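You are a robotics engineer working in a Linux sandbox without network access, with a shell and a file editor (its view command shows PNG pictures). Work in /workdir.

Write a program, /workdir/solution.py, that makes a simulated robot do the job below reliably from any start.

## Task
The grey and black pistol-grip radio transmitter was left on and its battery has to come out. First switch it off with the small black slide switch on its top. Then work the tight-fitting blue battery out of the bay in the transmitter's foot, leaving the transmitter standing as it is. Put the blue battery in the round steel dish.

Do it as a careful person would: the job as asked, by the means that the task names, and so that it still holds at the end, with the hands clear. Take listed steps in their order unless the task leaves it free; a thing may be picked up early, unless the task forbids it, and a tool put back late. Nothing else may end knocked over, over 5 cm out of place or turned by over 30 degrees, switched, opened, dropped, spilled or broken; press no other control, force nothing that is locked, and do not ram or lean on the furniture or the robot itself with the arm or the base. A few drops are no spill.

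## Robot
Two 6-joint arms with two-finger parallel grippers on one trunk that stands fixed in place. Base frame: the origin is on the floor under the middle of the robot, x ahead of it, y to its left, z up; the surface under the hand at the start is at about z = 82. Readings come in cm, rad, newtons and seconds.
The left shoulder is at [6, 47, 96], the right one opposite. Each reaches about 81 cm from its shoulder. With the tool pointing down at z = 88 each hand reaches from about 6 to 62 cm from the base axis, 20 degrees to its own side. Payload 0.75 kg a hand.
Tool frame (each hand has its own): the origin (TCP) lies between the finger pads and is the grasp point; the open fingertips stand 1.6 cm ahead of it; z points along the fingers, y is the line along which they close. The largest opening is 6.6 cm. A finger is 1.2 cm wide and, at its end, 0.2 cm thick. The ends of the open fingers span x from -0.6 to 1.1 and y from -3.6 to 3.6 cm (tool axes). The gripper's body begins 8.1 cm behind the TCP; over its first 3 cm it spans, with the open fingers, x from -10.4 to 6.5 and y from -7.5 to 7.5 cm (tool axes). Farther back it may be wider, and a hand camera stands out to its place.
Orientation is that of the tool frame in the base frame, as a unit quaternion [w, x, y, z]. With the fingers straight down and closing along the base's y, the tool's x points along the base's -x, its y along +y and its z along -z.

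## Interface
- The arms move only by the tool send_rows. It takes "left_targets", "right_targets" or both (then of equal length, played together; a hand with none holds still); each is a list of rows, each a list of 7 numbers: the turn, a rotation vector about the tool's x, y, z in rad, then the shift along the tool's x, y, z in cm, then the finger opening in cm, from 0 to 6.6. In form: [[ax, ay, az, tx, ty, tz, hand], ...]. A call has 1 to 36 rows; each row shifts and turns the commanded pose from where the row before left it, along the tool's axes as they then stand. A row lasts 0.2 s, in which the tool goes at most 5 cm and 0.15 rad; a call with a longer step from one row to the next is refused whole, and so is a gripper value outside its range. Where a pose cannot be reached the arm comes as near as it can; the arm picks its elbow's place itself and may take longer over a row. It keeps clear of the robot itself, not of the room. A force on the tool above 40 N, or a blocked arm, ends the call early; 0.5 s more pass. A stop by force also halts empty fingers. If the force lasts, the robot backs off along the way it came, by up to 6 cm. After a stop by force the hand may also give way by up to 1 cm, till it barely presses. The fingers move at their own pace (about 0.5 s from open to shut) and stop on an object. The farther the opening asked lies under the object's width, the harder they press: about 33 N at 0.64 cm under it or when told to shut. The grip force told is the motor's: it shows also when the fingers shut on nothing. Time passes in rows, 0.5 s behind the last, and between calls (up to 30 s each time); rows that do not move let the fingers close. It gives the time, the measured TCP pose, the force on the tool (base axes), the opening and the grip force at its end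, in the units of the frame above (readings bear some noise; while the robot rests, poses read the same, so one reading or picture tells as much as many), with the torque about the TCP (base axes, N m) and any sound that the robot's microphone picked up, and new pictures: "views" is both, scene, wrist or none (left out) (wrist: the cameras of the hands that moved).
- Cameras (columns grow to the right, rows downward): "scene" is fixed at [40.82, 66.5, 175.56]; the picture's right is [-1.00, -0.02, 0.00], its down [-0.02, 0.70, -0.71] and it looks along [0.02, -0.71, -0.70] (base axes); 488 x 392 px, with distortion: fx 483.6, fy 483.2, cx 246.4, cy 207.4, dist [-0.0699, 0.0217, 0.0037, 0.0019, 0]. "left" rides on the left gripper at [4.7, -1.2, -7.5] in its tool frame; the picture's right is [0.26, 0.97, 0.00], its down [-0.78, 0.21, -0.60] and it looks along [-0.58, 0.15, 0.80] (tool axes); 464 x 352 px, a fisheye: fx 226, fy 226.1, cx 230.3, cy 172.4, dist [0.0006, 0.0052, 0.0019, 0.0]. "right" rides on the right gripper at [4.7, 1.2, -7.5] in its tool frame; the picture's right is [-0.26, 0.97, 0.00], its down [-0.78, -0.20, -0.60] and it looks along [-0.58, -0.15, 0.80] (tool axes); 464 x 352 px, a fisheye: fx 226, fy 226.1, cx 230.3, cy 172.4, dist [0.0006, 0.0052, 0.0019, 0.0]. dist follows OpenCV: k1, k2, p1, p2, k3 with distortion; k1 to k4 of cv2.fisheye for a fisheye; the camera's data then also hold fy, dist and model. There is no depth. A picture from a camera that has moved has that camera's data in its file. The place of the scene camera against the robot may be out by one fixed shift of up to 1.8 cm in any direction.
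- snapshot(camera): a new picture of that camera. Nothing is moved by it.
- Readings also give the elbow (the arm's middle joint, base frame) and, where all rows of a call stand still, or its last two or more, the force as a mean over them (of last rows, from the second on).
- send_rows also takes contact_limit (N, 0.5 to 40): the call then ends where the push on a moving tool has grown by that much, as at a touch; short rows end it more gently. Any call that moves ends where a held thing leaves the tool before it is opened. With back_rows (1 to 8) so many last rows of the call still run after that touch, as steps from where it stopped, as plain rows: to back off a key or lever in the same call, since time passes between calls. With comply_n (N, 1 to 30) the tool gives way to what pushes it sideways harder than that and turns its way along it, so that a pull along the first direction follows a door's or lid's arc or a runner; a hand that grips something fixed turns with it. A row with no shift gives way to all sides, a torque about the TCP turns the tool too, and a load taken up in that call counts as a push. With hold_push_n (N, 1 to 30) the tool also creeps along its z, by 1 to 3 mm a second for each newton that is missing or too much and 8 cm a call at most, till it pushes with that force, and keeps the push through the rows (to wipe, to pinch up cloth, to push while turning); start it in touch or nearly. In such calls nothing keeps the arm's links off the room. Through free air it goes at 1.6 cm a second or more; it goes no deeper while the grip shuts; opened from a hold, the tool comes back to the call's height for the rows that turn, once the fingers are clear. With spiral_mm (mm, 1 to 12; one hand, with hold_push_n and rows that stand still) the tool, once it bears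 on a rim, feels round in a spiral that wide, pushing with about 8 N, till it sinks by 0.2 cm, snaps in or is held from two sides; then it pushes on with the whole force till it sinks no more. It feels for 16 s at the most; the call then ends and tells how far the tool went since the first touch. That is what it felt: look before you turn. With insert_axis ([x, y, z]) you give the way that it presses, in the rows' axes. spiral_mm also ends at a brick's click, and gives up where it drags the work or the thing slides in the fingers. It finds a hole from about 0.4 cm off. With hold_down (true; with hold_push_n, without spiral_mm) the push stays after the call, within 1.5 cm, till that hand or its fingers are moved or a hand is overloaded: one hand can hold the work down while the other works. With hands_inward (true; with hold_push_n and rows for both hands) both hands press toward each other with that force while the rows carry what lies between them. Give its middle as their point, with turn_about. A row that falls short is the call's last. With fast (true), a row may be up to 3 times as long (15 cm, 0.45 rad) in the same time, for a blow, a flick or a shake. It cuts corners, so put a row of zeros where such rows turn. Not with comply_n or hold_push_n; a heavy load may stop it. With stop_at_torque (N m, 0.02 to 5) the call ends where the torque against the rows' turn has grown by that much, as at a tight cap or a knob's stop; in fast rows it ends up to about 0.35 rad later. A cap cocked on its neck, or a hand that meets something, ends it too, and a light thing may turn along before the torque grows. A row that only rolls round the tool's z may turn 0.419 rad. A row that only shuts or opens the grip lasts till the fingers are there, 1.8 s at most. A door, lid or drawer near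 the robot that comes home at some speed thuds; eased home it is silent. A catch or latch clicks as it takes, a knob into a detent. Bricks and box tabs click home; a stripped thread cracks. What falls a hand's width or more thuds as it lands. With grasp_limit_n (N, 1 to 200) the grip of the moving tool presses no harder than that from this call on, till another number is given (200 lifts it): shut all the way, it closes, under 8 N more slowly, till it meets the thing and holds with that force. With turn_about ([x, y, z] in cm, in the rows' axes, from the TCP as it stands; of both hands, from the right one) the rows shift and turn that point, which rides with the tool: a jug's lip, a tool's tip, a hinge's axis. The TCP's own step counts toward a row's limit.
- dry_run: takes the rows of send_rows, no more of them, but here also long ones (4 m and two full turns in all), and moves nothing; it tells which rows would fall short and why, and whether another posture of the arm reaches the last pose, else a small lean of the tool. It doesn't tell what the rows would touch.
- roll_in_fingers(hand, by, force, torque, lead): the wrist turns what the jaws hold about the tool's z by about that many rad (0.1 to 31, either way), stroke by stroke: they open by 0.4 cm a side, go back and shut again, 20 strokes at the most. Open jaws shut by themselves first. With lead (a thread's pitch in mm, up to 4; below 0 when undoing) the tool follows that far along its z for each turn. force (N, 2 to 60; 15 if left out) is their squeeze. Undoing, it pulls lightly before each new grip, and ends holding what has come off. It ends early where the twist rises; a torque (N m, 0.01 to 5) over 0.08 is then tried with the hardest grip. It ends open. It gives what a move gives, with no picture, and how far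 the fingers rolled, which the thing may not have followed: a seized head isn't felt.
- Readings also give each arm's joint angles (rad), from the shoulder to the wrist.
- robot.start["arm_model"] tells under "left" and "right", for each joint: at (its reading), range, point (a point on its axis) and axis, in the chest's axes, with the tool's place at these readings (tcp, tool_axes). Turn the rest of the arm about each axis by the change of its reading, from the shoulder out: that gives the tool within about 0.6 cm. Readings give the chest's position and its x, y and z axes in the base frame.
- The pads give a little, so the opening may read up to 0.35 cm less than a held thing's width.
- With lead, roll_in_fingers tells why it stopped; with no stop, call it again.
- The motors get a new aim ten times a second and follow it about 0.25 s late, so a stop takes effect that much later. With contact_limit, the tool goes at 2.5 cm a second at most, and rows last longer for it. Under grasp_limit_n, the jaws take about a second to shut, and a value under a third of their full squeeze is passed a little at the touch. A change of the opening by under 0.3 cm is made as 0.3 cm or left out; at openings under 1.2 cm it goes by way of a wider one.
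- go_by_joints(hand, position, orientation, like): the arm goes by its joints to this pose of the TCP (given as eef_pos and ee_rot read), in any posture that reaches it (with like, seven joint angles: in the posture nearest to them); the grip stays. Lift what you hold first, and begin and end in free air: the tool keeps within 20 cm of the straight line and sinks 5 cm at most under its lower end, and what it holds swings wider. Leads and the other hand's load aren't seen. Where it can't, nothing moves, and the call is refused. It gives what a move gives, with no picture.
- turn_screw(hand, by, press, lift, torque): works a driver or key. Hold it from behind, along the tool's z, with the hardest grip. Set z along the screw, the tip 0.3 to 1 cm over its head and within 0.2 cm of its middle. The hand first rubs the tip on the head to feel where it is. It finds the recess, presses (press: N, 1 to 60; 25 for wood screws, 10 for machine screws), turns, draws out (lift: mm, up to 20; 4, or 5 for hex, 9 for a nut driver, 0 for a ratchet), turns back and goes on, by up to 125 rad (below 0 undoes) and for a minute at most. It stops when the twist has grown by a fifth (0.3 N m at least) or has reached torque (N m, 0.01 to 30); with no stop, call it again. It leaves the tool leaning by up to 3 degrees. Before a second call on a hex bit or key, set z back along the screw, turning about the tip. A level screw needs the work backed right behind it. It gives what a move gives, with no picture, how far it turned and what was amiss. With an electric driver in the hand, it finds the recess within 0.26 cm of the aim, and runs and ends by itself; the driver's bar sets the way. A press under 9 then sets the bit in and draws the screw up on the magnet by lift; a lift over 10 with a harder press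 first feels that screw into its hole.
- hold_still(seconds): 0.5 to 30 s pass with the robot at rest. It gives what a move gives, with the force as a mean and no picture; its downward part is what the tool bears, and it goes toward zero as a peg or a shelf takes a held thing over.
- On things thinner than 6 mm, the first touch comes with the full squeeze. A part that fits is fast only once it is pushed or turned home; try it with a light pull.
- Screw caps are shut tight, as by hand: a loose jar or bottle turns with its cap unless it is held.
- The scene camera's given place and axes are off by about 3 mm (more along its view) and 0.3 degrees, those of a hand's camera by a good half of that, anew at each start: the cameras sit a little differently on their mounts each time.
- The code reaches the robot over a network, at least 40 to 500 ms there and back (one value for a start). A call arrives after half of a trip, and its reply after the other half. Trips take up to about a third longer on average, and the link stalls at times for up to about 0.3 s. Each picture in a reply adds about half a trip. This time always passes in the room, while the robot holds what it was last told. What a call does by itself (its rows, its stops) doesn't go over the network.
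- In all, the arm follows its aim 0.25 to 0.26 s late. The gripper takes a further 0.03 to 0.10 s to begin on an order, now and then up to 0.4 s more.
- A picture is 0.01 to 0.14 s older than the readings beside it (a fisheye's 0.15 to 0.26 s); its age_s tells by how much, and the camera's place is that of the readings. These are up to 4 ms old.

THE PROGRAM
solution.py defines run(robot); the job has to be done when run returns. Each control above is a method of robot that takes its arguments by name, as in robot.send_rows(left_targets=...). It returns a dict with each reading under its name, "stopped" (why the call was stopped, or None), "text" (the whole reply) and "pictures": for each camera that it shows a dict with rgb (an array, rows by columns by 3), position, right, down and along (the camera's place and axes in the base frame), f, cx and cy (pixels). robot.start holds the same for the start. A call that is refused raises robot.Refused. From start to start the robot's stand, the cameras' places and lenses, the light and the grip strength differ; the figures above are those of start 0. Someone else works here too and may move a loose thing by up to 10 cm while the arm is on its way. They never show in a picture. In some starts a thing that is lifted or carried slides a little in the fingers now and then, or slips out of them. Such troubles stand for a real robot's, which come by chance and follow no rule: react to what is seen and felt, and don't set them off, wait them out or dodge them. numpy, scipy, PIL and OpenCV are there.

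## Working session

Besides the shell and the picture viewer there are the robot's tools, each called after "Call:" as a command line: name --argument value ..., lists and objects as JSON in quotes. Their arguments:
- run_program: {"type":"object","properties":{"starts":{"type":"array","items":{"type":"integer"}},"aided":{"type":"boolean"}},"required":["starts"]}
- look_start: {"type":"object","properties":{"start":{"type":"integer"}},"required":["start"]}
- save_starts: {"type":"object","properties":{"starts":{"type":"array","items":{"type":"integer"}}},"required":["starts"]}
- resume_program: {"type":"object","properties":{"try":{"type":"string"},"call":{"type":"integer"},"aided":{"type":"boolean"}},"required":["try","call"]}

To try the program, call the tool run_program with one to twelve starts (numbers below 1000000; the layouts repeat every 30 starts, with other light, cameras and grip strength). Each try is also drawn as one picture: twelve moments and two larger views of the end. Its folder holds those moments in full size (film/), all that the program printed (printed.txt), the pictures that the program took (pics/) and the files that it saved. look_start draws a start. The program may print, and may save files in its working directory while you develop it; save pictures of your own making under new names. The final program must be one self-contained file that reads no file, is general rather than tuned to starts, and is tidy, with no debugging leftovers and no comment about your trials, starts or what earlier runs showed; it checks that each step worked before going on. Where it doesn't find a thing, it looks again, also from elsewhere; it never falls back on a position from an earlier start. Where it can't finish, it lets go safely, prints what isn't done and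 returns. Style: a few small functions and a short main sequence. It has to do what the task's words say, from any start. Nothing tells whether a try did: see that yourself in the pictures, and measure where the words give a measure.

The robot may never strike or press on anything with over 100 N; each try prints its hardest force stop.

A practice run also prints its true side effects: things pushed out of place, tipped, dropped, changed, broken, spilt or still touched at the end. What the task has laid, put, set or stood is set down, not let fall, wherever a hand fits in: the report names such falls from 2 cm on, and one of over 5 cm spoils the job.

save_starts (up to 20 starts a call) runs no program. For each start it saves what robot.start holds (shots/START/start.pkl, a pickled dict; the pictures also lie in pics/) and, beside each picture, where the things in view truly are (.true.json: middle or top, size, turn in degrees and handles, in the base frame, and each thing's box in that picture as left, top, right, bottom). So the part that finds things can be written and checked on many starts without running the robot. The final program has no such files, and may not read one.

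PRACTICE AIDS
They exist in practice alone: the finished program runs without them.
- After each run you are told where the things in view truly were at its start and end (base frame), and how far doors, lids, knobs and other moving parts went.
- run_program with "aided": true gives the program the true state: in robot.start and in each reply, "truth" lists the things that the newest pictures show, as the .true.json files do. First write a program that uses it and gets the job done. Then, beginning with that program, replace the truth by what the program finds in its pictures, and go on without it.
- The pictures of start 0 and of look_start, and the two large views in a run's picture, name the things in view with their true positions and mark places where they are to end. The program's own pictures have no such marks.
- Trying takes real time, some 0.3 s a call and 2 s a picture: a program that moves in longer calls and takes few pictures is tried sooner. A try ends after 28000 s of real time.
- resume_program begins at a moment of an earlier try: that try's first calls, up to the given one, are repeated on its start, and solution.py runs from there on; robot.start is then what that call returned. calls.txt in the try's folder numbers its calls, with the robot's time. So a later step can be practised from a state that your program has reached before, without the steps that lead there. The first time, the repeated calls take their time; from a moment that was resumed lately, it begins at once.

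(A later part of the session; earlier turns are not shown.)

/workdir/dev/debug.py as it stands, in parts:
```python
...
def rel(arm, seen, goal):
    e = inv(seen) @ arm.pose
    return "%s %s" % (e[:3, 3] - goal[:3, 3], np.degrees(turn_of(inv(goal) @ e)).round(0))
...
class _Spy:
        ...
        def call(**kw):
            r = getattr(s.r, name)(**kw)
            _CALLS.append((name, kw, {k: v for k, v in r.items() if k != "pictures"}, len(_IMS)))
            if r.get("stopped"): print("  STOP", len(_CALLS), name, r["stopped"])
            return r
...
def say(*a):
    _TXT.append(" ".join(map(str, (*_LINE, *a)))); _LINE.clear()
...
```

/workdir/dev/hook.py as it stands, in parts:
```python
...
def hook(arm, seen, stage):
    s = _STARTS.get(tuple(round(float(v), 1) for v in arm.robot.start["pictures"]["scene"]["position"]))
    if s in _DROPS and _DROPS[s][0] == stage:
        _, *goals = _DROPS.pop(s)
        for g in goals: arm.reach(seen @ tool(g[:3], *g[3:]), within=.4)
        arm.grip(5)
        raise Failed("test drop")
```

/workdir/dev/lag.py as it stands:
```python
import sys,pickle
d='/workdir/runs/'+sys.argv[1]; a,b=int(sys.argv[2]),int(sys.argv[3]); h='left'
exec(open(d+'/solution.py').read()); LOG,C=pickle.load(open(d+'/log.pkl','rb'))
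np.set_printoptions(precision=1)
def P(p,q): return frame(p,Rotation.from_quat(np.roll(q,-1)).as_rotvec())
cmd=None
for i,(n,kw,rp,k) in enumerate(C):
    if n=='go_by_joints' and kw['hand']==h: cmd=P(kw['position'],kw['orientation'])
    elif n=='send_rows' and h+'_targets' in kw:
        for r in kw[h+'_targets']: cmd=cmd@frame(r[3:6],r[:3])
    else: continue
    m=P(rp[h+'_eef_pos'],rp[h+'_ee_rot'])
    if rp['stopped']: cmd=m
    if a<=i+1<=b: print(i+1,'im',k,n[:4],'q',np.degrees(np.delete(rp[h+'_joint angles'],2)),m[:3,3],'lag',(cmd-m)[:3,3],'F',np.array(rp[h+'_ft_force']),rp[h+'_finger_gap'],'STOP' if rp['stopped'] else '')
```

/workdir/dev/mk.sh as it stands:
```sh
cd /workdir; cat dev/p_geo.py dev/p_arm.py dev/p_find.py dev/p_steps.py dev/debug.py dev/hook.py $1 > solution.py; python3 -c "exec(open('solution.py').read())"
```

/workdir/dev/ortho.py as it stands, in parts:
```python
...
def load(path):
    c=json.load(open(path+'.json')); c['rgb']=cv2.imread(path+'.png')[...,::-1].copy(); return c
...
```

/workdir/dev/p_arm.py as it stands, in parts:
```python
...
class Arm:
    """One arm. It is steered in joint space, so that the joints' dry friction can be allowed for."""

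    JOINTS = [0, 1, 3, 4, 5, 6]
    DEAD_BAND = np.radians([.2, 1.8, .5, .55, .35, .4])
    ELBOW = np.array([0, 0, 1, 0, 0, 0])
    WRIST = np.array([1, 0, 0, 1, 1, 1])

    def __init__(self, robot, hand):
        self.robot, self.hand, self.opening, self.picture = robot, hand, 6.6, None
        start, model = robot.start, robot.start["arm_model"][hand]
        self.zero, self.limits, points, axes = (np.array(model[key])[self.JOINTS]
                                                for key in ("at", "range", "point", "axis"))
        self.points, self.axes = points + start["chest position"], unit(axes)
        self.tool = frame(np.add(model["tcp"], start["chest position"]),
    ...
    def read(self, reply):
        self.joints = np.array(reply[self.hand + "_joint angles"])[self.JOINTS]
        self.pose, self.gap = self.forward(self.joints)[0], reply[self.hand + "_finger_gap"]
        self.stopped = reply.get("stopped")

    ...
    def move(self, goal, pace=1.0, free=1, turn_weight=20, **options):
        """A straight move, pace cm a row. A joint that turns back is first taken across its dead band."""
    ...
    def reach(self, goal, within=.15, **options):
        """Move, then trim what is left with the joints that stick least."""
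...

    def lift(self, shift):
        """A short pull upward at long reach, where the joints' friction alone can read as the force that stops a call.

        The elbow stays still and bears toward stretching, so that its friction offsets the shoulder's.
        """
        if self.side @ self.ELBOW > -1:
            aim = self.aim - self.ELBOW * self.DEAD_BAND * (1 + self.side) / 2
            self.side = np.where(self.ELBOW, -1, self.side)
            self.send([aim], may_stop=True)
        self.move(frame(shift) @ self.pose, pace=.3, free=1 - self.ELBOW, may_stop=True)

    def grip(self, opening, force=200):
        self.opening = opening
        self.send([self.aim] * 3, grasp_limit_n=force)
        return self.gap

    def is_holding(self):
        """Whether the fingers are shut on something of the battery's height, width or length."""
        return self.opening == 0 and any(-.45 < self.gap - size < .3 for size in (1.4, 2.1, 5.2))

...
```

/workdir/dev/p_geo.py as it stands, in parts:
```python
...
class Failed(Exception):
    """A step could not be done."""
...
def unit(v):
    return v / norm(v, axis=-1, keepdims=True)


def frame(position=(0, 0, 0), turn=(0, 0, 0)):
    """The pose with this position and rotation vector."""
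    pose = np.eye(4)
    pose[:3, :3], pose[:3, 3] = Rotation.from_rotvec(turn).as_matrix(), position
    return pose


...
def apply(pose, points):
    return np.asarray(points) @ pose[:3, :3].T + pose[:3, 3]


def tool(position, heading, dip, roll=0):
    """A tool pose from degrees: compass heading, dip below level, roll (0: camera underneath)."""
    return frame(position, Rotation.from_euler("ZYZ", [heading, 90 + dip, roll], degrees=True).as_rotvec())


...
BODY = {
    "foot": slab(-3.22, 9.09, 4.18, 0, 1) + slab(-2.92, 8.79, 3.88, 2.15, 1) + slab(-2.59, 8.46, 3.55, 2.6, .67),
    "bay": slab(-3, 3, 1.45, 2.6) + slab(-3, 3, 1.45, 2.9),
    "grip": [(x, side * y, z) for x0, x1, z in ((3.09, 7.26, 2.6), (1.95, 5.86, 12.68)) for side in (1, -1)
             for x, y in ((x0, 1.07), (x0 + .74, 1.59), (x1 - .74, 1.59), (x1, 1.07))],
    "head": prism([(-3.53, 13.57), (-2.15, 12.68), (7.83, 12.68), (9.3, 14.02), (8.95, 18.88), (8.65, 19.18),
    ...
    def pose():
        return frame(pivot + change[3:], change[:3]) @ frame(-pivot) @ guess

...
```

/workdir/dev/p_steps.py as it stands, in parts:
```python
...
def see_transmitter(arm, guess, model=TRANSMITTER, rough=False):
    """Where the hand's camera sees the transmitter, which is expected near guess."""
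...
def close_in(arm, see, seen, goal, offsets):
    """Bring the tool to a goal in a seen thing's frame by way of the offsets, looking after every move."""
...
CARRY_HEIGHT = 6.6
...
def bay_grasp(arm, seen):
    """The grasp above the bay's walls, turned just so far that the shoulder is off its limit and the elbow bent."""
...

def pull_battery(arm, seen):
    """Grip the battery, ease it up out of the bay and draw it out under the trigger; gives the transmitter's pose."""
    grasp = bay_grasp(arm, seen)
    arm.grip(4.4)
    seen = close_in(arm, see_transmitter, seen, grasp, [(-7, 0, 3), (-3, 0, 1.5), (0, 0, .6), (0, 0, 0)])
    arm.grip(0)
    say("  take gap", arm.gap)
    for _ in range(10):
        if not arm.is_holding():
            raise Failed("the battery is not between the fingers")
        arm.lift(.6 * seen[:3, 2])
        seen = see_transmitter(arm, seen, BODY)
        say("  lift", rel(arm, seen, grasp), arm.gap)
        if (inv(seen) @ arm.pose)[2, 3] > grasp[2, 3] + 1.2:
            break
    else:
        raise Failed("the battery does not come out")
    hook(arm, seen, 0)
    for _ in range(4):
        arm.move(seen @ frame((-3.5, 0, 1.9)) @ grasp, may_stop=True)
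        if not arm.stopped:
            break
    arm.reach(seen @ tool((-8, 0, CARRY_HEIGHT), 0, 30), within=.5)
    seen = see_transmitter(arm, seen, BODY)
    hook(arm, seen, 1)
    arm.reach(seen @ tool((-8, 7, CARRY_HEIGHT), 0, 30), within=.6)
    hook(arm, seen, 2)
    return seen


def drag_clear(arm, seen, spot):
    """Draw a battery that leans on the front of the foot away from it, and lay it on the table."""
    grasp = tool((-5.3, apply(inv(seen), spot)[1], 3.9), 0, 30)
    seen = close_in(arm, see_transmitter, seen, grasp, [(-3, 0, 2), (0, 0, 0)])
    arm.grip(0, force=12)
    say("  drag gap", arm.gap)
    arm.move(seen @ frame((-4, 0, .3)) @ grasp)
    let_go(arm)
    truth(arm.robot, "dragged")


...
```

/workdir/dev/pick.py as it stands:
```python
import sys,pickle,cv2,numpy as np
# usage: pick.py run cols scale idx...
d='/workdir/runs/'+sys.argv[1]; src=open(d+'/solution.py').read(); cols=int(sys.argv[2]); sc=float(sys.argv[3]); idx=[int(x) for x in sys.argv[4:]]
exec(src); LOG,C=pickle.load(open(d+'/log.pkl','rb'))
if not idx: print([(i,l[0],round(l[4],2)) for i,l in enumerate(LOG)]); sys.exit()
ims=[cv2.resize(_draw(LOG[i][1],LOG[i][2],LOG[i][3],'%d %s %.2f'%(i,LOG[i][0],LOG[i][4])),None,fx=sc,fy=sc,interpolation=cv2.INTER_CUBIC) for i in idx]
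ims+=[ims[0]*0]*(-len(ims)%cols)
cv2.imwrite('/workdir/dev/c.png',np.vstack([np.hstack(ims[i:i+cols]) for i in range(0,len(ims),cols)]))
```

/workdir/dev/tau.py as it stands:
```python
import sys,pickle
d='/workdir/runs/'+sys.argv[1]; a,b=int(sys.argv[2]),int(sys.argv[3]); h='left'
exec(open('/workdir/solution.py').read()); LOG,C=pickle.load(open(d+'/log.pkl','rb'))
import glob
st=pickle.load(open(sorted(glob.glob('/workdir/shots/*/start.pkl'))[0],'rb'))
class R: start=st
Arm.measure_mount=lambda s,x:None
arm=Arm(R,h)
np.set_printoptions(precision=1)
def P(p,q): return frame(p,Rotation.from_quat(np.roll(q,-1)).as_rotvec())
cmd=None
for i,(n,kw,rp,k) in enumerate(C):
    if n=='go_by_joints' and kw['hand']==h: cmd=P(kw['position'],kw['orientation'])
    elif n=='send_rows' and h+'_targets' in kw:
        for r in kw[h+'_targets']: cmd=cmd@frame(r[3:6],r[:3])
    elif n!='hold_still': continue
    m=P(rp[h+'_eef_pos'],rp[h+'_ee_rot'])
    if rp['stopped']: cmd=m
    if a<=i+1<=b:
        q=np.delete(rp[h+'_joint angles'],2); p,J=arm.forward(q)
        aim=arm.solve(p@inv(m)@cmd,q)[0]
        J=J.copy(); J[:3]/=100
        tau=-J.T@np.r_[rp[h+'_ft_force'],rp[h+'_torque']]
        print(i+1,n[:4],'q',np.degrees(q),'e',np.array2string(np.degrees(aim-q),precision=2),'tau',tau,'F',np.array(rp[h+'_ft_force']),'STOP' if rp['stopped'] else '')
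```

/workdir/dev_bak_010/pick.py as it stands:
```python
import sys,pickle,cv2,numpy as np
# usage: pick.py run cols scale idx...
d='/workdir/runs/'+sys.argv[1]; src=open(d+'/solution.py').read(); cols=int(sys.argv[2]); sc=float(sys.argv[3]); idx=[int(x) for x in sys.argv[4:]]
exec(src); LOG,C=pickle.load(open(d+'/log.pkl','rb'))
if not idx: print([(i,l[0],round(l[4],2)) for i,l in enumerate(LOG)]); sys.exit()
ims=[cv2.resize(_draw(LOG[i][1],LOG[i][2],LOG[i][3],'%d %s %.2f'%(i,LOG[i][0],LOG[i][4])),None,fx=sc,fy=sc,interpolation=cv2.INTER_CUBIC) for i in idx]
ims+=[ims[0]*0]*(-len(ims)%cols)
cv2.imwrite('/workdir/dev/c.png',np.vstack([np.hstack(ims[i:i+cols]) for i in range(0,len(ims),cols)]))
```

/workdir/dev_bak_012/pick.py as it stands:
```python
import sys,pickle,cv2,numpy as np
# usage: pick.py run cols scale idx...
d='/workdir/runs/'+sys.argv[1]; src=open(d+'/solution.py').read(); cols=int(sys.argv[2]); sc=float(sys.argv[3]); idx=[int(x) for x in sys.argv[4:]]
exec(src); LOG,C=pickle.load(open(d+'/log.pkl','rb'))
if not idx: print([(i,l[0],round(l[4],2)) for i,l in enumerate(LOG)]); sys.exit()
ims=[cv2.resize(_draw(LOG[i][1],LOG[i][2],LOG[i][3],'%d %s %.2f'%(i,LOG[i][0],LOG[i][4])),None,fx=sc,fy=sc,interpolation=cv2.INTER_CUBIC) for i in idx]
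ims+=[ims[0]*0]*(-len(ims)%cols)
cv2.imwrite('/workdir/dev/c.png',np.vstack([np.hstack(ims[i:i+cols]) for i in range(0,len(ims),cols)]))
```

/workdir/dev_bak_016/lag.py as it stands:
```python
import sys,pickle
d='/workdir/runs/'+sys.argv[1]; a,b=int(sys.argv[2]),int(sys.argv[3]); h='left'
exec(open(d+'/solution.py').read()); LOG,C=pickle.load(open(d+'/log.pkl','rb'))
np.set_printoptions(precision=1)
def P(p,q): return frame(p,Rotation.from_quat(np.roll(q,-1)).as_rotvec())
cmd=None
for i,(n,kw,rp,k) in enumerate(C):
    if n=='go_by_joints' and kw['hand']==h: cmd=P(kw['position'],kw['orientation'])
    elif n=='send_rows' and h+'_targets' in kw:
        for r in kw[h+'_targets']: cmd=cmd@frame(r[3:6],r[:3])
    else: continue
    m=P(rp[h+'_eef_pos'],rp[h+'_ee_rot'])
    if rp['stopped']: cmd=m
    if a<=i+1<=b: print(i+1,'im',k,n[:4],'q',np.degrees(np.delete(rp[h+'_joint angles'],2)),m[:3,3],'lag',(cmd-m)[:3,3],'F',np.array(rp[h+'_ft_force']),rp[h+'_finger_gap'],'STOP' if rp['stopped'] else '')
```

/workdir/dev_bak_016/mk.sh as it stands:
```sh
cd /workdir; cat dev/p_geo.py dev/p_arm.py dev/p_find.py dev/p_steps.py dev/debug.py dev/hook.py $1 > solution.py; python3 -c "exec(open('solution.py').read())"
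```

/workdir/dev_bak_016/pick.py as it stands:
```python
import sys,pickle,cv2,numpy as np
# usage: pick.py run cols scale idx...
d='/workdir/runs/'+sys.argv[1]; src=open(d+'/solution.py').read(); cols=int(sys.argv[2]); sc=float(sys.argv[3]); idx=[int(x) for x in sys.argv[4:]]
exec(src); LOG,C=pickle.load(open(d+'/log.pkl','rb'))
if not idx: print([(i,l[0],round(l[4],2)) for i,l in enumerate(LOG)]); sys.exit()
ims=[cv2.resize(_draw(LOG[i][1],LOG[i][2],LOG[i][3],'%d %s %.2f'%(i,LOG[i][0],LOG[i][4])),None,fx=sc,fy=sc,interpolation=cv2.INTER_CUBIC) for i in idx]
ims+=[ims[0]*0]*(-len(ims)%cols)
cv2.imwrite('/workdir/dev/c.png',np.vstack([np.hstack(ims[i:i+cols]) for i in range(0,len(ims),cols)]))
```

```bash
cd /workdir; python3 - <<'E'
s=open('dev/tau.py').read()
s=s.replace("tau=-J.T@np.r_[rp[h+'_ft_force'],rp[h+'_torque']]","F=np.array(rp[h+'_ft_force']); w=(apply(p@inv(arm.tool),arm.points[4])-p[:3,3])/100; tau=(-J.T@np.r_[F,np.cross(w,F)])[:3]")
s=s.replace("'F',np.array","'M',np.array2string(np.array(rp[h+'_torque']),precision=2),'F',np.array")
s=s.replace("'q',np.degrees(q)","'q',np.array2string(np.degrees(q)[:5],precision=2)")
open('dev/tau.py','w').write(s)
E
python3 dev/tau.py 017_start105 55 97; python3 - <<'E'
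import pickle
st=pickle.load(open('/workdir/shots/0/start.pkl','rb')); print(st['arm_model']['left'])
E
```

```text
55 send q [ 64.97  56.09  55.18 -76.09  53.  ] e [-0.19 -0.4  -0.82 -0.36 -0.1  -0.27] tau [-0.3  3.  -1.2] M [0.1  0.   0.39] F [-10.4  21.1   4.9] 
56 send q [ 64.92  56.32  54.77 -77.52  52.88] e [-0.12 -0.69 -0.3  -0.73  0.09  0.23] tau [-0.3  2.9 -1.2] M [-0.15  0.22 -0.29] F [-10.7  21.4   4.8] 
57 hold q [ 64.92  56.38  54.72 -77.58  52.88] e [-0.11 -0.7  -0.25 -0.63  0.07  0.21] tau [ 0.3  2.7 -1.1] M [-0.18  0.24 -0.29] F [-9.  20.3  4.5] 
59 send q [ 62.4   59.87  48.3  -73.63  51.91] e [-0.3  -0.23 -1.09  0.06 -0.3  -0.41] tau [-0.5  2.5 -1.3] M [ 0.23 -0.16  0.32] F [-13.1  23.3   4.1] 
60 send q [ 62.11  59.99  48.13 -73.51  50.48] e [-0.35 -0.41 -0.87  0.2  -0.3  -0.47] tau [-0.5  2.7 -0.5] M [ 0.12 -0.06  0.4 ] F [-9.5 16.1  4.5] 
61 hold q [ 62.11  59.99  48.13 -73.51  50.48] e [-0.35 -0.45 -0.79  0.16 -0.31 -0.42] tau [-0.4  2.5 -0.4] M [ 0.12 -0.04  0.37] F [-8.8 15.2  4.2] 
63 send q [ 62.11  60.91  47.5  -73.22  51.39] e [ 0.05 -0.25 -0.94 -0.22  0.39 -0.09] tau [ 0.5  2.9 -1.2] M [-0.12 -0.09 -0.42] F [-12.   24.5   5. ] 
64 hold q [ 62.11  60.91  47.38 -73.22  51.51] e [ 0.07 -0.17 -1.09 -0.14  0.53 -0.25] tau [ 0.2  2.8 -1. ] M [-0.13 -0.04 -0.4 ] F [-11.6  22.7   4.8] 
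66 send q [ 62.4   61.71  47.1  -74.83  52.43] e [ 0.13 -0.59  0.07 -1.01  0.13  0.58] tau [ 0.6  3.4 -0.1] M [-0.21  0.18 -0.38] F [-8.1 17.6  6.1] 
67 send q [ 62.68  61.99  46.98 -75.29  52.88] e [ 0.11 -0.7  -0.05 -1.03  0.07  0.7 ] tau [0.8 2.6 0.1] M [-0.2   0.18 -0.3 ] F [-4.9 12.6  4.8] 
68 send q [ 62.8   61.99  46.93 -76.38  52.88] e [ 0.08 -0.75  0.03 -0.96  0.05  0.49] tau [ 0.8  2.4 -0.2] M [-0.18  0.23 -0.29] F [-5.4 13.6  4.4] 
69 hold q [ 62.8   61.99  46.93 -76.38  52.88] e [ 0.06 -0.79  0.05 -0.84  0.02  0.4 ] tau [ 1.   2.7 -0.2] M [-0.14  0.15 -0.22] F [-6.2 15.8  5. ] 
71 send q [ 62.68  61.99  46.81 -76.32  53.11] e [ 0.1  -0.81  0.06 -0.84 -0.07  0.22] tau [ 0.1  2.7 -1. ] M [-0.09  0.01 -0.26] F [-11.2  22.1   5. ] 
72 send q [ 62.68  62.11  46.93 -76.6   53.11] e [ 0.1  -0.9  -0.18 -0.98 -0.24  0.24] tau [-0.6  0.9  1.1] M [0.09 0.15 0.52] F [ 2.4 -6.9  1.5] 
73 send q [ 62.68  61.88  46.98 -75.97  53.  ] e [ 0.15 -3.14 -0.37 -0.26  0.06 -0.73] tau [ 1.1 -5.5 -0.4] M [ 0.06 -0.19  0.47] F [ 13.1 -21.2  -9.9] 
74 hold q [ 62.68  61.82  46.98 -75.97  53.  ] e [ 0.15 -3.12 -0.36 -0.27  0.06 -0.7 ] tau [ 0.9 -5.9 -0.1] M [ 0.05 -0.15  0.39] F [ 15.4 -26.3 -10.7] 
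76 send q [ 62.68  61.71  47.1  -75.69  53.  ] e [ 0.2  -3.47 -0.71  0.07  0.42 -1.36] tau [ 1.7 -7.6 -0.7] M [-0.09 -0.24  0.26] F [ 17.3 -27.2 -13.5] 
77 hold q [ 62.62  61.71  47.21 -75.57  53.  ] e [ 0.21 -3.53 -0.48 -0.27  0.31 -0.95] tau [ 1.2 -6.4 -0.2] M [-0.03 -0.23  0.22] F [ 16.4 -27.2 -11.5] 
79 send q [ 62.68  61.48  47.21 -75.17  53.  ] e [0. 0. 0. 0. 0. 0.] tau [ 0.1 -0.1 -1.2] M [ 0.06 -0.18  0.07] F [-5.5 11.2  0. ] STOP
80 hold q [ 62.68  61.48  47.21 -75.17  53.  ] e [-0.01 -0.04  0.06 -0.02 -0.07 -0.07] tau [ 0.   0.7 -0.8] M [ 0.06 -0.12 -0.05] F [-5.7 11.1  1.3] 
82 send q [ 62.62  61.48  47.1  -75.11  53.  ] e [ 0.   -0.05 -0.16 -0.03 -0.07 -0.05] tau [-0.1  0.1 -1.1] M [-0.08 -0.13 -0.18] F [-5.9 11.1  0.2] 
83 send q [ 62.62  61.48  47.1  -74.71  53.  ] e [ 0.05 -1.6   0.05  0.17  0.2  -0.56] tau [ 1.  -5.1 -1. ] M [-0.08 -0.24  0.13] F [  8.8 -13.4  -8.9] 
84 hold q [ 62.62  61.42  47.1  -74.48  53.11] e [ 0.07 -1.52 -0.02  0.05  0.24 -0.48] tau [ 0.5 -4.8 -0.9] M [-0.07 -0.2   0.03] F [  8.2 -13.9  -8.5] 
86 send q [ 62.62  61.31  47.1  -74.03  53.11] e [ 0.11 -1.98 -0.1   0.13  0.47 -0.78] tau [ 0.9 -5.7 -1.9] M [-0.25 -0.21 -0.13] F [ 6.1 -8.3 -9.9] 
87 hold q [ 62.51  61.31  47.1  -73.8   53.23] e [ 0.13 -1.96  0.05 -0.32  0.38 -0.33] tau [ 1.4 -6.  -1.9] M [-0.23 -0.16 -0.15] F [  7.3  -8.8 -10.4] 
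89 send q [ 62.51  61.19  47.1  -73.4   53.29] e [ 0.16 -2.38 -0.1  -0.11  0.6  -0.73] tau [ 0.8 -7.7 -1.4] M [-0.26 -0.17 -0.22] F [ 13.1 -22.2 -13.4] 
90 hold q [ 62.62  61.08  46.93 -73.4   53.69] e [ 0.1  -2.24 -0.03 -0.2   0.18 -0.35] tau [ 0.9 -5.1 -1.9] M [-0.24  0.18 -0.33] F [ 4.4 -5.1 -8.9] 
92 send q [ 62.62  60.22  46.93 -73.51  53.8 ] e [ 0.05 -2.15  0.25  0.29  0.19 -0.47] tau [ 0.7 -6.1 -0.6] M [-0.22  0.07 -0.38] F [ 13.3 -23.2 -10.2] 
93 hold q [ 62.68  60.22  46.98 -73.51  53.8 ] e [ 0.06 -2.09  0.2   0.28  0.19 -0.45] tau [ 0.9 -5.1 -0.2] M [-0.16  0.05 -0.34] F [ 13.  -21.7  -8.4] 
95 send q [ 65.89  54.77  58.21 -78.61  54.72] e [ 0.17 -1.97  0.3  -0.1   0.14  0.05] tau [ 0.5 -5.1  0.7] M [-0.12  0.24 -0.31] F [ 11.9 -24.6  -8.9] 
96 send q [ 69.79  54.2   55.18 -68.98  63.03] e [ 0.1   0.2  -0.18  0.43 -0.03 -0.16] tau [ 0.6  0.9 -2. ] M [-0.15  0.   -0.36] F [-6.4 20.7  0.5] 
97 send q [ 69.61  54.2   54.89 -67.32  62.22] e [-0.29  0.15  0.2   0.48 -0.43 -0.31] tau [-1.   0.3  0.8] M [ 0.16 -0.19  0.32] F [ 0.4 -6.3  0.9] 
{'at': [0.00227, -0.3351, 0.0, 1.58424, -0.0014, 1.89979, 0.00105], 'range': [[-3.05433, 3.05433], [-1.81514, 1.22173], [0.0, 0.0], [0.03491, 3.10669], [-3.05433, 3.05433], [-1.8326, 2.19911], [-3.05433, 3.05433]], 'point': [[6.0, 47.0, -4.81], [6.0, 47.0, 0.0], [6.0, 47.0, 0.0], [1.76, 47.01, 30.29], [20.73, 46.97, 36.61], [30.22, 46.94, 39.77], [30.14, 46.96, 29.3]], 'axis': [[0.0, 0.0, -1.0], [0.0023, 1.0, 0.0], [0.0, 0.0, 0.0], [0.0023, 1.0, 0.0], [-0.9487, 0.0022, -0.3162], [0.0019, 1.0, 0.0013], [0.0073, -0.0013, 1.0]], 'slides': [False, False, False, False, False, False, False], 'tcp': [30.08, 46.97, 19.8], 'tool_axes': [[-1.0, 0.0, 0.0065], [0.0, 1.0, 0.0013], [-0.0065, 0.0013, -1.0]]}
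```

```bash
cd /workdir; python3 dev/pick.py 017_start102 3 1 26 27 28 29 30 31
```

```text
(no output)
```

View /workdir/dev/c.png

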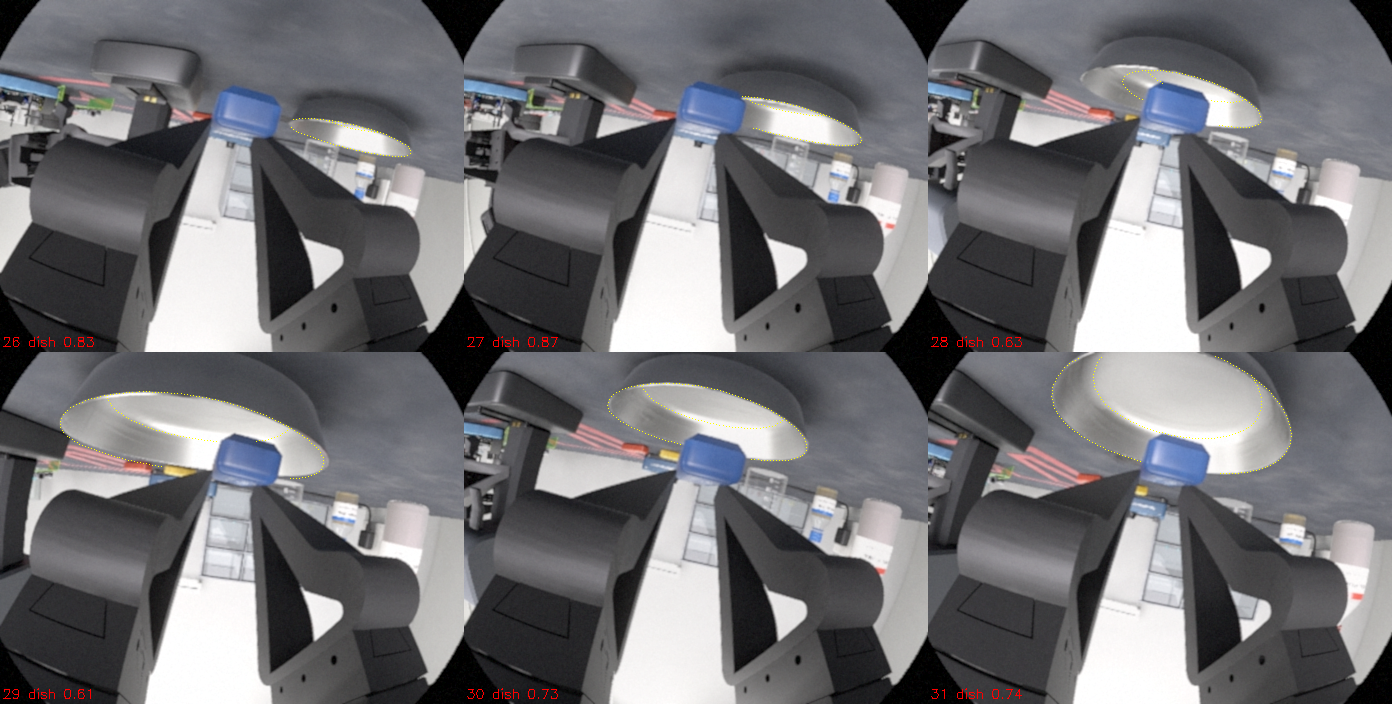

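```bash
cd /workdir; python3 - <<'E'
import re
p='dev/p_arm.py'; s=open(p).read()
s=s.replace('''    ELBOW = np.array([0, 0, 1, 0, 0, 0])
''','')
a=s.index("    def lift("); b=s.index("    def grip(")
s=s[:a]+s[b:]
open(p,'w').write(s)
p='dev/p_steps.py'; s=open(p).read()
a=s.index("def pull_battery("); b=s.index("def drag_clear(")
s=s[:a]+'''def ease_up(arm, seen, height):
    """Lift the gripped battery in small steps till the tool is this high over the table; gives the transmitter's pose.

    At long reach the joints' friction can read as the force that stops a call. Each step
    therefore stretches the elbow a little, so that its friction offsets the shoulder's.
    """
    outward = unit((arm.pose[:3, 3] - arm.points[0]) * [1, 1, 0])
    for _ in range(12):
        if not arm.is_holding():
            raise Failed("the battery is not between the fingers")
        arm.move(frame(.6 * seen[:3, 2] + .1 * outward) @ arm.pose, pace=.3, may_stop=True)
        seen = see_transmitter(arm, seen, BODY)
        say("  lift", rel(arm, seen, tool((-.7, 0, 4.65), 0, 25)), arm.gap)
        if (inv(seen) @ arm.pose)[2, 3] > height:
            return seen
    raise Failed("the battery does not come out")


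def pull_battery(arm, seen):
    """Grip the battery, ease it up out of the bay and draw it out under the trigger; gives the transmitter's pose."""
    grasp = bay_grasp(arm, seen)
    arm.grip(4.4)
    seen = close_in(arm, see_transmitter, seen, grasp, [(-7, 0, 3), (-3, 0, 1.5), (0, 0, .6), (0, 0, 0)])
    arm.grip(0)
    say("  take gap", arm.gap)
    seen = ease_up(arm, seen, grasp[2, 3] + 1.2)
    hook(arm, seen, 0)
    for _ in range(4):
        arm.move(seen @ frame((-3.5, 0, 1.9)) @ grasp, may_stop=True)
        if not arm.stopped:
            break
    arm.reach(seen @ tool((-8, 0, CARRY_HEIGHT), 0, 30), within=.5)
    seen = see_transmitter(arm, seen, BODY)
    hook(arm, seen, 1)
    arm.reach(seen @ tool((-8, 7, CARRY_HEIGHT), 0, 30), within=.6)
    hook(arm, seen, 2)
    return seen


'''+s[b:]
open(p,'w').write(s)
E
sh dev/mk.sh
```

```text
(no output)
```

Call:
run_program --starts '[105,108,102,3,6,9]' --aided true

```text
start 105: the program ran to its end; ended at 165 s after 126 calls; force stops 0; side effects: none; picture: runs/018_start105/film.png
truly, at the start (base frame, cm): transmitter switch middle [52.7, -5.0, 101.8], slid to 1.2 (shut 0.0, open 1.2); radio transmitter middle [54.9, -5.0, 95.1], turned 0.0 degrees; transmitter battery middle [52.1, -5.0, 85.3], turned 0.0 degrees; steel parts dish middle [52.0, 13.0, 83.2], turned -90.0 degrees; lid middle [67.0, 42.0, 98.3], turned -90.0 degrees; front foam wheel middle [61.6, -42.7, 85.0], turned -57.0 degrees
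truly, at the end (base frame, cm): transmitter switch middle [51.8, -4.8, 101.8], slid to 0.0 (shut 0.0, open 1.2); radio transmitter middle [55.2, -4.8, 95.1], turned 0.0 degrees; transmitter battery middle [51.7, 13.1, 83.1], turned -4.0 degrees; steel parts dish middle [52.0, 13.0, 83.2], turned -90.0 degrees; lid middle [67.0, 42.0, 98.3], turned -90.0 degrees; front foam wheel middle [61.6, -42.7, 85.0], turned -57.0 degrees; front left steering knuckle middle [62.4, -42.2, 85.0], turned to -0.0 degrees (shut -18.0, open 18.0)
truly, parts that move: transmitter switch slides from 0 (shut) to 12 (open) mm: 12 at the start, -0 to 12 on the way, 0 at the end; transmitter steering wheel turns from -35 (shut) to 35 (open) degrees: -0 at the start, -0 to -0 on the way, -0 at the end; front left steering knuckle turns from -18 (shut) to 18 (open) degrees: -0 at the start, -0 to -0 on the way, -0 at the end; transmitter brake trigger turns from 0 (shut) to 22 (open) degrees: -0 at the start, -0 to -0 on the way, -0 at the end; front left suspension arm turns from 0 (shut) to 4 (open) degrees: -0 at the start, -0 to -0 on the way, -0 at the end; front belt pulley turns from 0 (shut) to 360 (open) degrees: 1.4 at the start, 1.4 to 1.4 on the way, 1.4 at the end; front right suspension arm turns from 0 (shut) to 4 (open) degrees: -0 at the start, -0 to -0 on the way, -0 at the end; charger start key slides from 0 (shut) to 2 (open) mm: -0 at the start, -0 to -0 on the way, -0 at the end
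calls 126 time [165.1]

start 108: the program ran to its end; ended at 188 s after 135 calls; force stops 0; side effects: none; picture: runs/018_start108/film.png
truly, at the start (base frame, cm): transmitter switch middle [52.7, -5.0, 101.8], slid to 1.2 (shut 0.0, open 1.2); radio transmitter middle [54.9, -5.0, 95.1], turned 0.0 degrees; transmitter battery middle [52.1, -5.0, 85.3], turned 0.0 degrees; steel parts dish middle [52.0, 13.0, 83.2], turned -90.0 degrees; lid middle [67.0, 42.0, 98.3], turned -90.0 degrees; front foam wheel middle [61.6, -42.7, 85.0], turned -57.0 degrees
truly, at the end (base frame, cm): transmitter switch middle [51.6, -5.2, 101.8], slid to 0.0 (shut 0.0, open 1.2); radio transmitter middle [55.1, -5.1, 95.1], turned 1.0 degrees; transmitter battery middle [51.4, 12.8, 83.1], turned -4.0 degrees; steel parts dish middle [52.0, 13.0, 83.2], turned -90.0 degrees; lid middle [67.0, 42.0, 98.3], turned -90.0 degrees; front foam wheel middle [61.6, -42.7, 85.0], turned -57.0 degrees; front left steering knuckle middle [62.4, -42.2, 85.0], turned to -0.0 degrees (shut -18.0, open 18.0)
truly, parts that move: transmitter switch slides from 0 (shut) to 12 (open) mm: 12 at the start, -0 to 12 on the way, 0 at the end; transmitter steering wheel turns from -35 (shut) to 35 (open) degrees: -0 at the start, -0 to -0 on the way, -0 at the end; front left steering knuckle turns from -18 (shut) to 18 (open) degrees: -0 at the start, -0 to -0 on the way, -0 at the end; front left suspension arm turns from 0 (shut) to 4 (open) degrees: -0 at the start, -0 to -0 on the way, -0 at the end; front belt pulley turns from 0 (shut) to 360 (open) degrees: 1.4 at the start, 1.4 to 1.4 on the way, 1.4 at the end; front right suspension arm turns from 0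 (shut) to 4 (open) degrees: -0 at the start, -0 to -0 on the way, -0 at the end; tank lid turns from 0 (shut) to 85 (open) degrees: -0 at the start, -0 to -0 on the way, -0 at the end; transmitter brake trigger turns from 0 (shut) to 22 (open) degrees: -0 at the start, -0 to -0 on the way, -0 at the end
calls 135 time [188.2]

start 102: the program ran to its end; ended at 212 s after 143 calls; force stops 0; side effects: none; picture: runs/018_start102/film.png
truly, at the start (base frame, cm): transmitter switch middle [52.7, -5.0, 101.8], slid to 1.2 (shut 0.0, open 1.2); radio transmitter middle [54.9, -5.0, 95.1], turned 0.0 degrees; transmitter battery middle [52.1, -5.0, 85.3], turned 0.0 degrees; steel parts dish middle [52.0, 13.0, 83.2], turned -90.0 degrees; lid middle [67.0, 42.0, 98.3], turned -90.0 degrees; front foam wheel middle [61.6, -42.7, 85.0], turned -57.0 degrees
truly, at the end (base frame, cm): transmitter switch middle [51.6, -5.0, 101.8], slid to -0.0 (shut 0.0, open 1.2); radio transmitter middle [55.0, -4.9, 95.1], turned 1.0 degrees; transmitter battery middle [51.1, 12.8, 83.1], turned -9.0 degrees; steel parts dish middle [52.0, 13.0, 83.2], turned -90.0 degrees; lid middle [67.0, 42.0, 98.3], turned -90.0 degrees; front foam wheel middle [61.6, -42.7, 85.0], turned -57.0 degrees; front left steering knuckle middle [62.4, -42.2, 85.0], turned to -0.0 degrees (shut -18.0, open 18.0)
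truly, parts that move: transmitter switch slides from 0 (shut) to 12 (open) mm: 12 at the start, -0 to 12 on the way, -0 at the end; transmitter steering wheel turns from -35 (shut) to 35 (open) degrees: -0 at the start, -0 to -0 on the way, -0 at the end; front left suspension arm turns from 0 (shut) to 4 (open) degrees: -0 at the start, -0 to -0 on the way, -0 at the end; front belt pulley turns from 0 (shut) to 360 (open) degrees: 1.4 at the start, 1.4 to 1.4 on the way, 1.4 at the end; front right suspension arm turns from 0 (shut) to 4 (open) degrees: -0 at the start, -0 to -0 on the way, -0 at the end; tank lid turns from 0 (shut) to 85 (open) degrees: -0 at the start, -0 to -0 on the way, -0 at the end; transmitter brake trigger turns from 0 (shut) to 22 (open) degrees: -0 at the start, -0 to -0 on the way, -0 at the end; charger start key slides from 0 (shut) to 2 (open) mm: -0 at the start, -0 to -0 on the way, -0 at the end
calls 143 time [212.1]

start 3: the program ran to its end; ended at 189 s after 150 calls; force stops 0; side effects: none; picture: runs/018_start3/film.png
truly, at the start (base frame, cm): transmitter switch middle [52.7, -5.0, 101.8], slid to 1.2 (shut 0.0, open 1.2); radio transmitter middle [54.9, -5.0, 95.1], turned 0.0 degrees; transmitter battery middle [52.1, -5.0, 85.3], turned 0.0 degrees; steel parts dish middle [52.0, 13.0, 83.2], turned -90.0 degrees; lid middle [67.0, 42.0, 98.3], turned -90.0 degrees; front foam wheel middle [61.6, -42.7, 85.0], turned -57.0 degrees
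truly, at the end (base frame, cm): transmitter switch middle [51.5, -5.4, 101.8], slid to 0.0 (shut 0.0, open 1.2); radio transmitter middle [54.9, -5.3, 95.1], turned 1.0 degrees; transmitter battery middle [51.8, 13.6, 83.1], turned 1.0 degrees; steel parts dish middle [51.9, 13.1, 83.2], turned -90.0 degrees; lid middle [67.0, 42.0, 98.3], turned -90.0 degrees; front foam wheel middle [61.6, -42.7, 85.0], turned -57.0 degrees; front left steering knuckle middle [62.4, -42.2, 85.0], turned to -0.0 degrees (shut -18.0, open 18.0)
truly, parts that move: transmitter switch slides from 0 (shut) to 12 (open) mm: 12 at the start, -0 to 12 on the way, 0 at the end; transmitter steering wheel turns from -35 (shut) to 35 (open) degrees: -0 at the start, -0 to -0 on the way, 0 at the end; front left steering knuckle turns from -18 (shut) to 18 (open) degrees: -0 at the start, -0 to -0 on the way, -0 at the end; front left suspension arm turns from 0 (shut) to 4 (open) degrees: -0 at the start, -0 to -0 on the way, -0 at the end; transmitter brake trigger turns from 0 (shut) to 22 (open) degrees: -0 at the start, -0 to -0 on the way, -0 at the end; front belt pulley turns from 0 (shut) to 360 (open) degrees: 1.4 at the start, 1.4 to 1.4 on the way, 1.4 at the end; front right suspension arm turns from 0 (shut) to 4 (open) degrees: -0 at the start, -0 to -0 on the way, -0 at the end; tank lid turns from 0 (shut) to 85 (open) degrees: -0 at the start, -0 to -0 on the way, -0 at the end
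calls 150 time [189.3]

start 6: the program ran to its end; ended at 189 s after 124 calls; force stops 0; side effects: none; picture: runs/018_start6/film.png
truly, at the start (base frame, cm): transmitter switch middle [52.7, -5.0, 101.8], slid to 1.2 (shut 0.0, open 1.2); radio transmitter middle [54.9, -5.0, 95.1], turned 0.0 degrees; transmitter battery middle [52.1, -5.0, 85.3], turned 0.0 degrees; steel parts dish middle [52.0, 13.0, 83.2], turned -90.0 degrees; lid middle [67.0, 42.0, 98.3], turned -90.0 degrees; front foam wheel middle [61.6, -42.7, 85.0], turned -57.0 degrees; front left steering knuckle middle [62.4, -42.2, 85.0], turned to -0.0 degrees (shut -18.0, open 18.0)
truly, at the end (base frame, cm): transmitter switch middle [51.7, -4.9, 101.8], slid to -0.0 (shut 0.0, open 1.2); radio transmitter middle [55.1, -4.9, 95.1], turned 1.0 degrees; transmitter battery middle [51.5, 13.0, 83.1], turned -4.0 degrees; steel parts dish middle [52.0, 13.0, 83.2], turned -90.0 degrees; lid middle [67.0, 42.0, 98.3], turned -90.0 degrees; front foam wheel middle [61.6, -42.7, 85.0], turned -57.0 degrees; front left steering knuckle middle [62.4, -42.2, 85.0], turned to -0.0 degrees (shut -18.0, open 18.0)
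truly, parts that move: transmitter switch slides from 0 (shut) to 12 (open) mm: 12 at the start, -0 to 12 on the way, -0 at the end; front left steering knuckle turns from -18 (shut) to 18 (open) degrees: -0 at the start, -0 to -0 on the way, -0 at the end; transmitter steering wheel turns from -35 (shut) to 35 (open) degrees: -0 at the start, -0 to -0 on the way, -0 at the end; front left suspension arm turns from 0 (shut) to 4 (open) degrees: -0 at the start, -0 to -0 on the way, -0 at the end; front belt pulley turns from 0 (shut) to 360 (open) degrees: 1.4 at the start, 1.4 to 1.4 on the way, 1.4 at the end; front right suspension arm turns from 0 (shut) to 4 (open) degrees: -0 at the start, -0 to -0 on the way, -0 at the end; front right steering knuckle turns from -18 (shut) to 18 (open) degrees: -0 at the start, -0 to -0 on the way, -0 at the end; transmitter brake trigger turns from 0 (shut) to 22 (open) degrees: -0 at the start, -0 to -0 on the way, -0 at the end
calls 124 time [188.7]

start 9: the program ran to its end; ended at 210 s after 128 calls; force stops 0; side effects: none; picture: runs/018_start9/film.png
truly, at the start (base frame, cm): transmitter switch middle [52.7, -5.0, 101.8], slid to 1.2 (shut 0.0, open 1.2); radio transmitter middle [54.9, -5.0, 95.1], turned 0.0 degrees; transmitter battery middle [52.1, -5.0, 85.3], turned 0.0 degrees; steel parts dish middle [52.0, 13.0, 83.2], turned -90.0 degrees; lid middle [67.0, 42.0, 98.3], turned -90.0 degrees; front foam wheel middle [61.6, -42.7, 85.0], turned -57.0 degrees; front left steering knuckle middle [62.4, -42.2, 85.0], turned to -0.0 degrees (shut -18.0, open 18.0)
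truly, at the end (base frame, cm): transmitter switch middle [51.7, -4.9, 101.8], slid to 0.0 (shut 0.0, open 1.2); radio transmitter middle [55.1, -4.9, 95.1], turned 0.0 degrees; transmitter battery middle [51.8, 13.2, 83.1], turned 3.0 degrees; steel parts dish middle [52.0, 13.0, 83.2], turned -90.0 degrees; lid middle [67.0, 42.0, 98.3], turned -90.0 degrees; front foam wheel middle [61.6, -42.7, 85.0], turned -57.0 degrees
truly, parts that move: transmitter switch slides from 0 (shut) to 12 (open) mm: 12 at the start, -0 to 12 on the way, 0 at the end; front left steering knuckle turns from -18 (shut) to 18 (open) degrees: -0 at the start, -0 to -0 on the way, -0 at the end; transmitter steering wheel turns from -35 (shut) to 35 (open) degrees: -0 at the start, -0 to -0 on the way, 0 at the end; front left suspension arm turns from 0 (shut) to 4 (open) degrees: -0 at the start, -0 to -0 on the way, -0 at the end; transmitter brake trigger turns from 0 (shut) to 22 (open) degrees: -0 at the start, -0 to -0 on the way, -0 at the end; front right suspension arm turns from 0 (shut) to 4 (open) degrees: -0 at the start, -0 to -0 on the way, -0 at the end; front belt pulley turns from 0 (shut) to 360 (open) degrees: 1.4 at the start, 1.4 to 1.4 on the way, 1.4 at the end; tank lid turns from 0 (shut) to 85 (open) degrees: -0 at the start, -0 to -0 on the way, -0 at the end
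calls 128 time [210.1]
```

```bash
cd /workdir; for s in 105 108 102 3 6 9; do echo == $s; sed -n '/skew/,$p' runs/018_start$s/detail.txt | grep -v "  at "; python3 - <<E
import pickle,numpy as np
LOG,C=pickle.load(open('runs/018_start$s/log.pkl','rb'))
print([ (i+1,round(float(np.linalg.norm(rp['left_ft_force']))),round(np.degrees(rp['left_joint angles'][3]))) for i,(n,kw,rp,k) in enumerate(C) if n=='send_rows' and 1.5<rp['left_finger_gap']<2.3][:12])
E
done
```

```text
== 105
12:f0.75 13:r0.74/1.2   skew -6
  take gap 2.01
20:f0.69/0.2   lift [ 0.13  0.03 -0.07] [ 5. -0.  2.] 2.01
21:f0.64/0.3   lift [0.21 0.03 0.4 ] [ 5. -0.  2.] 2.01
22:f0.59/0.2   lift [ 0.4  -0.19  1.11] [6. 1. 3.] 1.99
23:f0.54/0.2   lift [ 0.34 -0.28  1.69] [ 5. -0.  3.] 1.99
24:f0.79/0.6 25:d0.81/0.9 26:d0.85/0.2 27:d0.73/0.2 28:d0.73/0.3   T down  switch[0.0] mitter[[55.2, -4.8, 95.1], 0.0, 0] attery[[51.7, 13.1, 83.4], -4.0, 8]
  gap 2.02
30:d0.75/0.3
[(80, 24, 49), (81, 9, 49), (84, 6, 48), (87, 8, 47), (90, 15, 47), (93, 29, 58), (94, 19, 56), (97, 22, 81), (100, 20, 97), (103, 19, 107), (106, 16, 98), (109, 16, 94)]
== 108
13:f0.73 14:r0.75/0.7   skew -6
  take gap 2.05
19:f0.65/0.2   lift [0.07 0.   0.05] [5. 1. 2.] 2.0
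20:f0.63/0.1   lift [ 0.07 -0.01  0.08] [5. 1. 3.] 2.0
21:f0.53/0.1   lift [ 0.23 -0.01  0.4 ] [4. 3. 3.] 2.0
22:f0.58/0.1   lift [ 0.25 -0.04  1.15] [5. 2. 3.] 1.98
23:f0.59/0.1   lift [ 0.25 -0.25  2.02] [5. 1. 3.] 1.98
24:f0.75/0.3 25:d0.81/0.6 26:d0.86/0.6 27:d0.71/0.1 28:d0.76/0.1   T down  switch[0.0] mitter[[54.9, -5.1, 95.2], 1.0, 1] attery[[51.4, 12.9, 83.3], -4.0, 4]
  gap 2.03
30:d0.77/0.0
[(85, 8, 47), (86, 10, 47), (89, 12, 47), (92, 15, 47), (95, 13, 46), (98, 9, 45), (101, 29, 57), (102, 8, 57), (105, 22, 79), (106, 22, 81), (109, 19, 96), (112, 17, 108)]
== 102
13:f0.80 14:r0.70/1.5   skew -4
  take gap 2.0
21:f0.70/0.3   lift [ 0.2   0.05 -0.13] [ 3. -2.  2.] 2.0
22:f0.73/0.1   lift [ 0.2   0.03 -0.08] [ 3. -2.  2.] 2.0
23:f0.51/0.2   lift [0.31 0.04 0.8 ] [3. 0. 2.] 2.0
24:f0.53/0.3   lift [0.58 0.02 1.46] [4. 1. 2.] 2.0
25:f0.77/0.8 26:d0.83/0.6 27:d0.77/2.5 28:d0.80/2.7 29:d0.74/0.2 30:d0.77/0.4   T down  switch[-0.0] mitter[[55.0, -4.9, 95.1], 1.0, 0] attery[[51.1, 12.9, 83.6], -9.0, 11]
  gap 2.03
32:d0.81/0.2
[(93, 5, 46), (94, 38, 46), (97, 16, 46), (100, 11, 46), (103, 8, 46), (106, 31, 54), (107, 29, 56), (110, 23, 82), (113, 19, 101), (114, 15, 101), (117, 18, 112), (120, 15, 111)]
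== 3
14:f0.64 15:r0.75/2.1   skew -8
  take gap 2.05
24:f0.66/0.3   lift [-0.    0.09 -0.09] [7. 1. 3.] 2.05
25:f0.67/0.1   lift [ 0.01  0.08 -0.09] [7. 2. 3.] 2.05
26:f0.59/0.3   lift [-0.01  0.12  0.21] [7. 2. 3.] 2.01
27:f0.59/0.2   lift [-0.01  0.1   0.23] [6. 2. 3.] 2.01
28:f0.53/0.4   lift [ 0.13 -0.31  1.65] [7. 2. 5.] 1.98
29:f0.73/0.7 30:d0.79/1.1 31:d0.87/0.7 32:d0.61/0.7 33:d0.71/0.6   T down  switch[-0.0] mitter[[54.9, -5.2, 95.1], 1.0, 0] attery[[51.8, 13.5, 83.4], 1.0, 8]
  gap 2.05
35:d0.76/0.5
[(99, 10, 46), (100, 7, 46), (103, 10, 45), (106, 22, 44), (109, 26, 43), (112, 20, 43), (115, 32, 53), (116, 30, 48), (117, 26, 48), (120, 25, 76), (123, 22, 91), (126, 19, 102)]
== 6
11:f0.61 12:r0.77/4.1   skew -4
  take gap 1.99
18:f0.69/0.1   lift [-0.13 -0.02  0.02] [ 3. -1.  2.] 1.99
19:f0.69/0.3   lift [ 0.07 -0.1   0.66] [3. 0. 2.] 1.99
20:f0.66/0.1   lift [ 0.16 -0.33  1.49] [ 3. -0.  2.] 1.99
21:f0.81/0.4 22:d0.85/0.8 23:d0.91/0.4 24:d0.78/0.2 25:d0.78/0.3 26:d0.76/0.5   T down  switch[-0.0] mitter[[55.1, -4.9, 95.1], 0.0, 0] attery[[51.5, 13.0, 83.5], -4.0, 8]
  gap 2.04
28:d0.81/0.3
[(78, 13, 46), (79, 8, 45), (82, 8, 45), (85, 8, 43), (88, 28, 56), (89, 9, 55), (92, 22, 81), (95, 19, 96), (98, 18, 107), (101, 3, 107), (104, 13, 99), (107, 14, 94)]
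== 9
13:f0.83 14:r0.69/3.0   skew -8
  take gap 2.13
20:f0.66/0.2   lift [0.07 0.06 0.  ] [7. 1. 3.] 2.05
21:f0.58/0.3   lift [-0.05 -0.01  0.26] [7. 3. 2.] 2.05
22:f0.56/0.3   lift [ 0.   -0.01  0.42] [7. 3. 3.] 2.01
23:f0.51/0.1   lift [ 0.02 -0.04  0.53] [6. 3. 3.] 2.01
24:f0.59/0.2   lift [-0.05 -0.5   2.14] [8. 1. 3.] 2.01
25:f0.75/0.9 26:d0.90/1.2 27:d0.92/1.0 28:d0.86/1.0 29:d0.84/0.0 30:d0.88/0.9   T down  switch[-0.0] mitter[[55.1, -4.9, 95.1], 0.0, 0] attery[[51.8, 13.2, 83.5], 4.0, 10]
  gap 2.05
32:d0.91/0.2
[(76, 12, 51), (77, 10, 50), (80, 14, 50), (83, 15, 50), (86, 21, 49), (89, 19, 48), (92, 31, 59), (93, 15, 56), (96, 23, 78), (99, 20, 90), (102, 19, 100), (105, 16, 102)]
```

```bash
cd /workdir; sed -n 95,112p runs/016_start108/calls.txt | cut -c1-150; ls runs/016_start108; python3 dev/lag.py 016_start108 97 108
```

```text
95 127.2 s hold_still
96 127.4 s snapshot
97 131.5 s send_rows
98 132.7 s hold_still
99 132.9 s snapshot
100 135.3 s send_rows
101 136.6 s hold_still
102 136.8 s snapshot
103 140.0 s send_rows
104 140.9 s send_rows
105 142.2 s hold_still
106 142.4 s snapshot
107 146.0 s send_rows
108 147.0 s send_rows
109 147.9 s send_rows
110 148.8 s send_rows
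111 149.8 s send_rows
112 150.0 s snapshot
calls.txt
detail.txt
film
film.png
log.pkl
m0.png
m1.png
m2.png
pics
printed.txt
solution.py
97 im 24 send q [ 53.2  29.8 105.2 -93.8  42.4 126.4] [48.1 13.2 88. ] lag [ 0.1 -0.   2.4] F [  9.  -14.1  -8. ] 1.95 
100 im 25 send q [ 53.2  28.3 107.3 -95.2  41.8 127.7] [47.6 13.5 88.4] lag [ 0.  -0.1  2.3] F [  8.  -12.9  -8.1] 1.95 
103 im 26 send q [ 48.3  28.6  99.5 -74.7  34.1 104.3] [50.2 13.6 88.5] lag [ 0.4 -0.3  0.8] F [-11.5  11.3   2.4] 1.95 
104 im 26 send q [ 47.7  28.6  99.2 -74.2  32.1 103.5] [50.5 13.3 88.5] lag [ 0.5 -0.3  0.9] F [-11.8  10.    2.2] 1.95 
107 im 27 send q [ 47.6  31.8  97.5 -78.   32.6 107.8] [51.3 13.  87. ] lag [0.4 0.1 0.4] F [-9.9 11.4  7.5] 1.95 
108 im 27 send q [ 47.1  31.7  97.2 -75.9  31.6 105.3] [51.5 13.  86.9] lag [ 0.2  0.3 -0.1] F [-7.5  4.   9.3] 1.95 
```

Call:
save_starts --starts '[108]'

```text
shots/108: start.pkl, pics/000_scene.true.json, pics/000_right.true.json, pics/000_left.true.json
```

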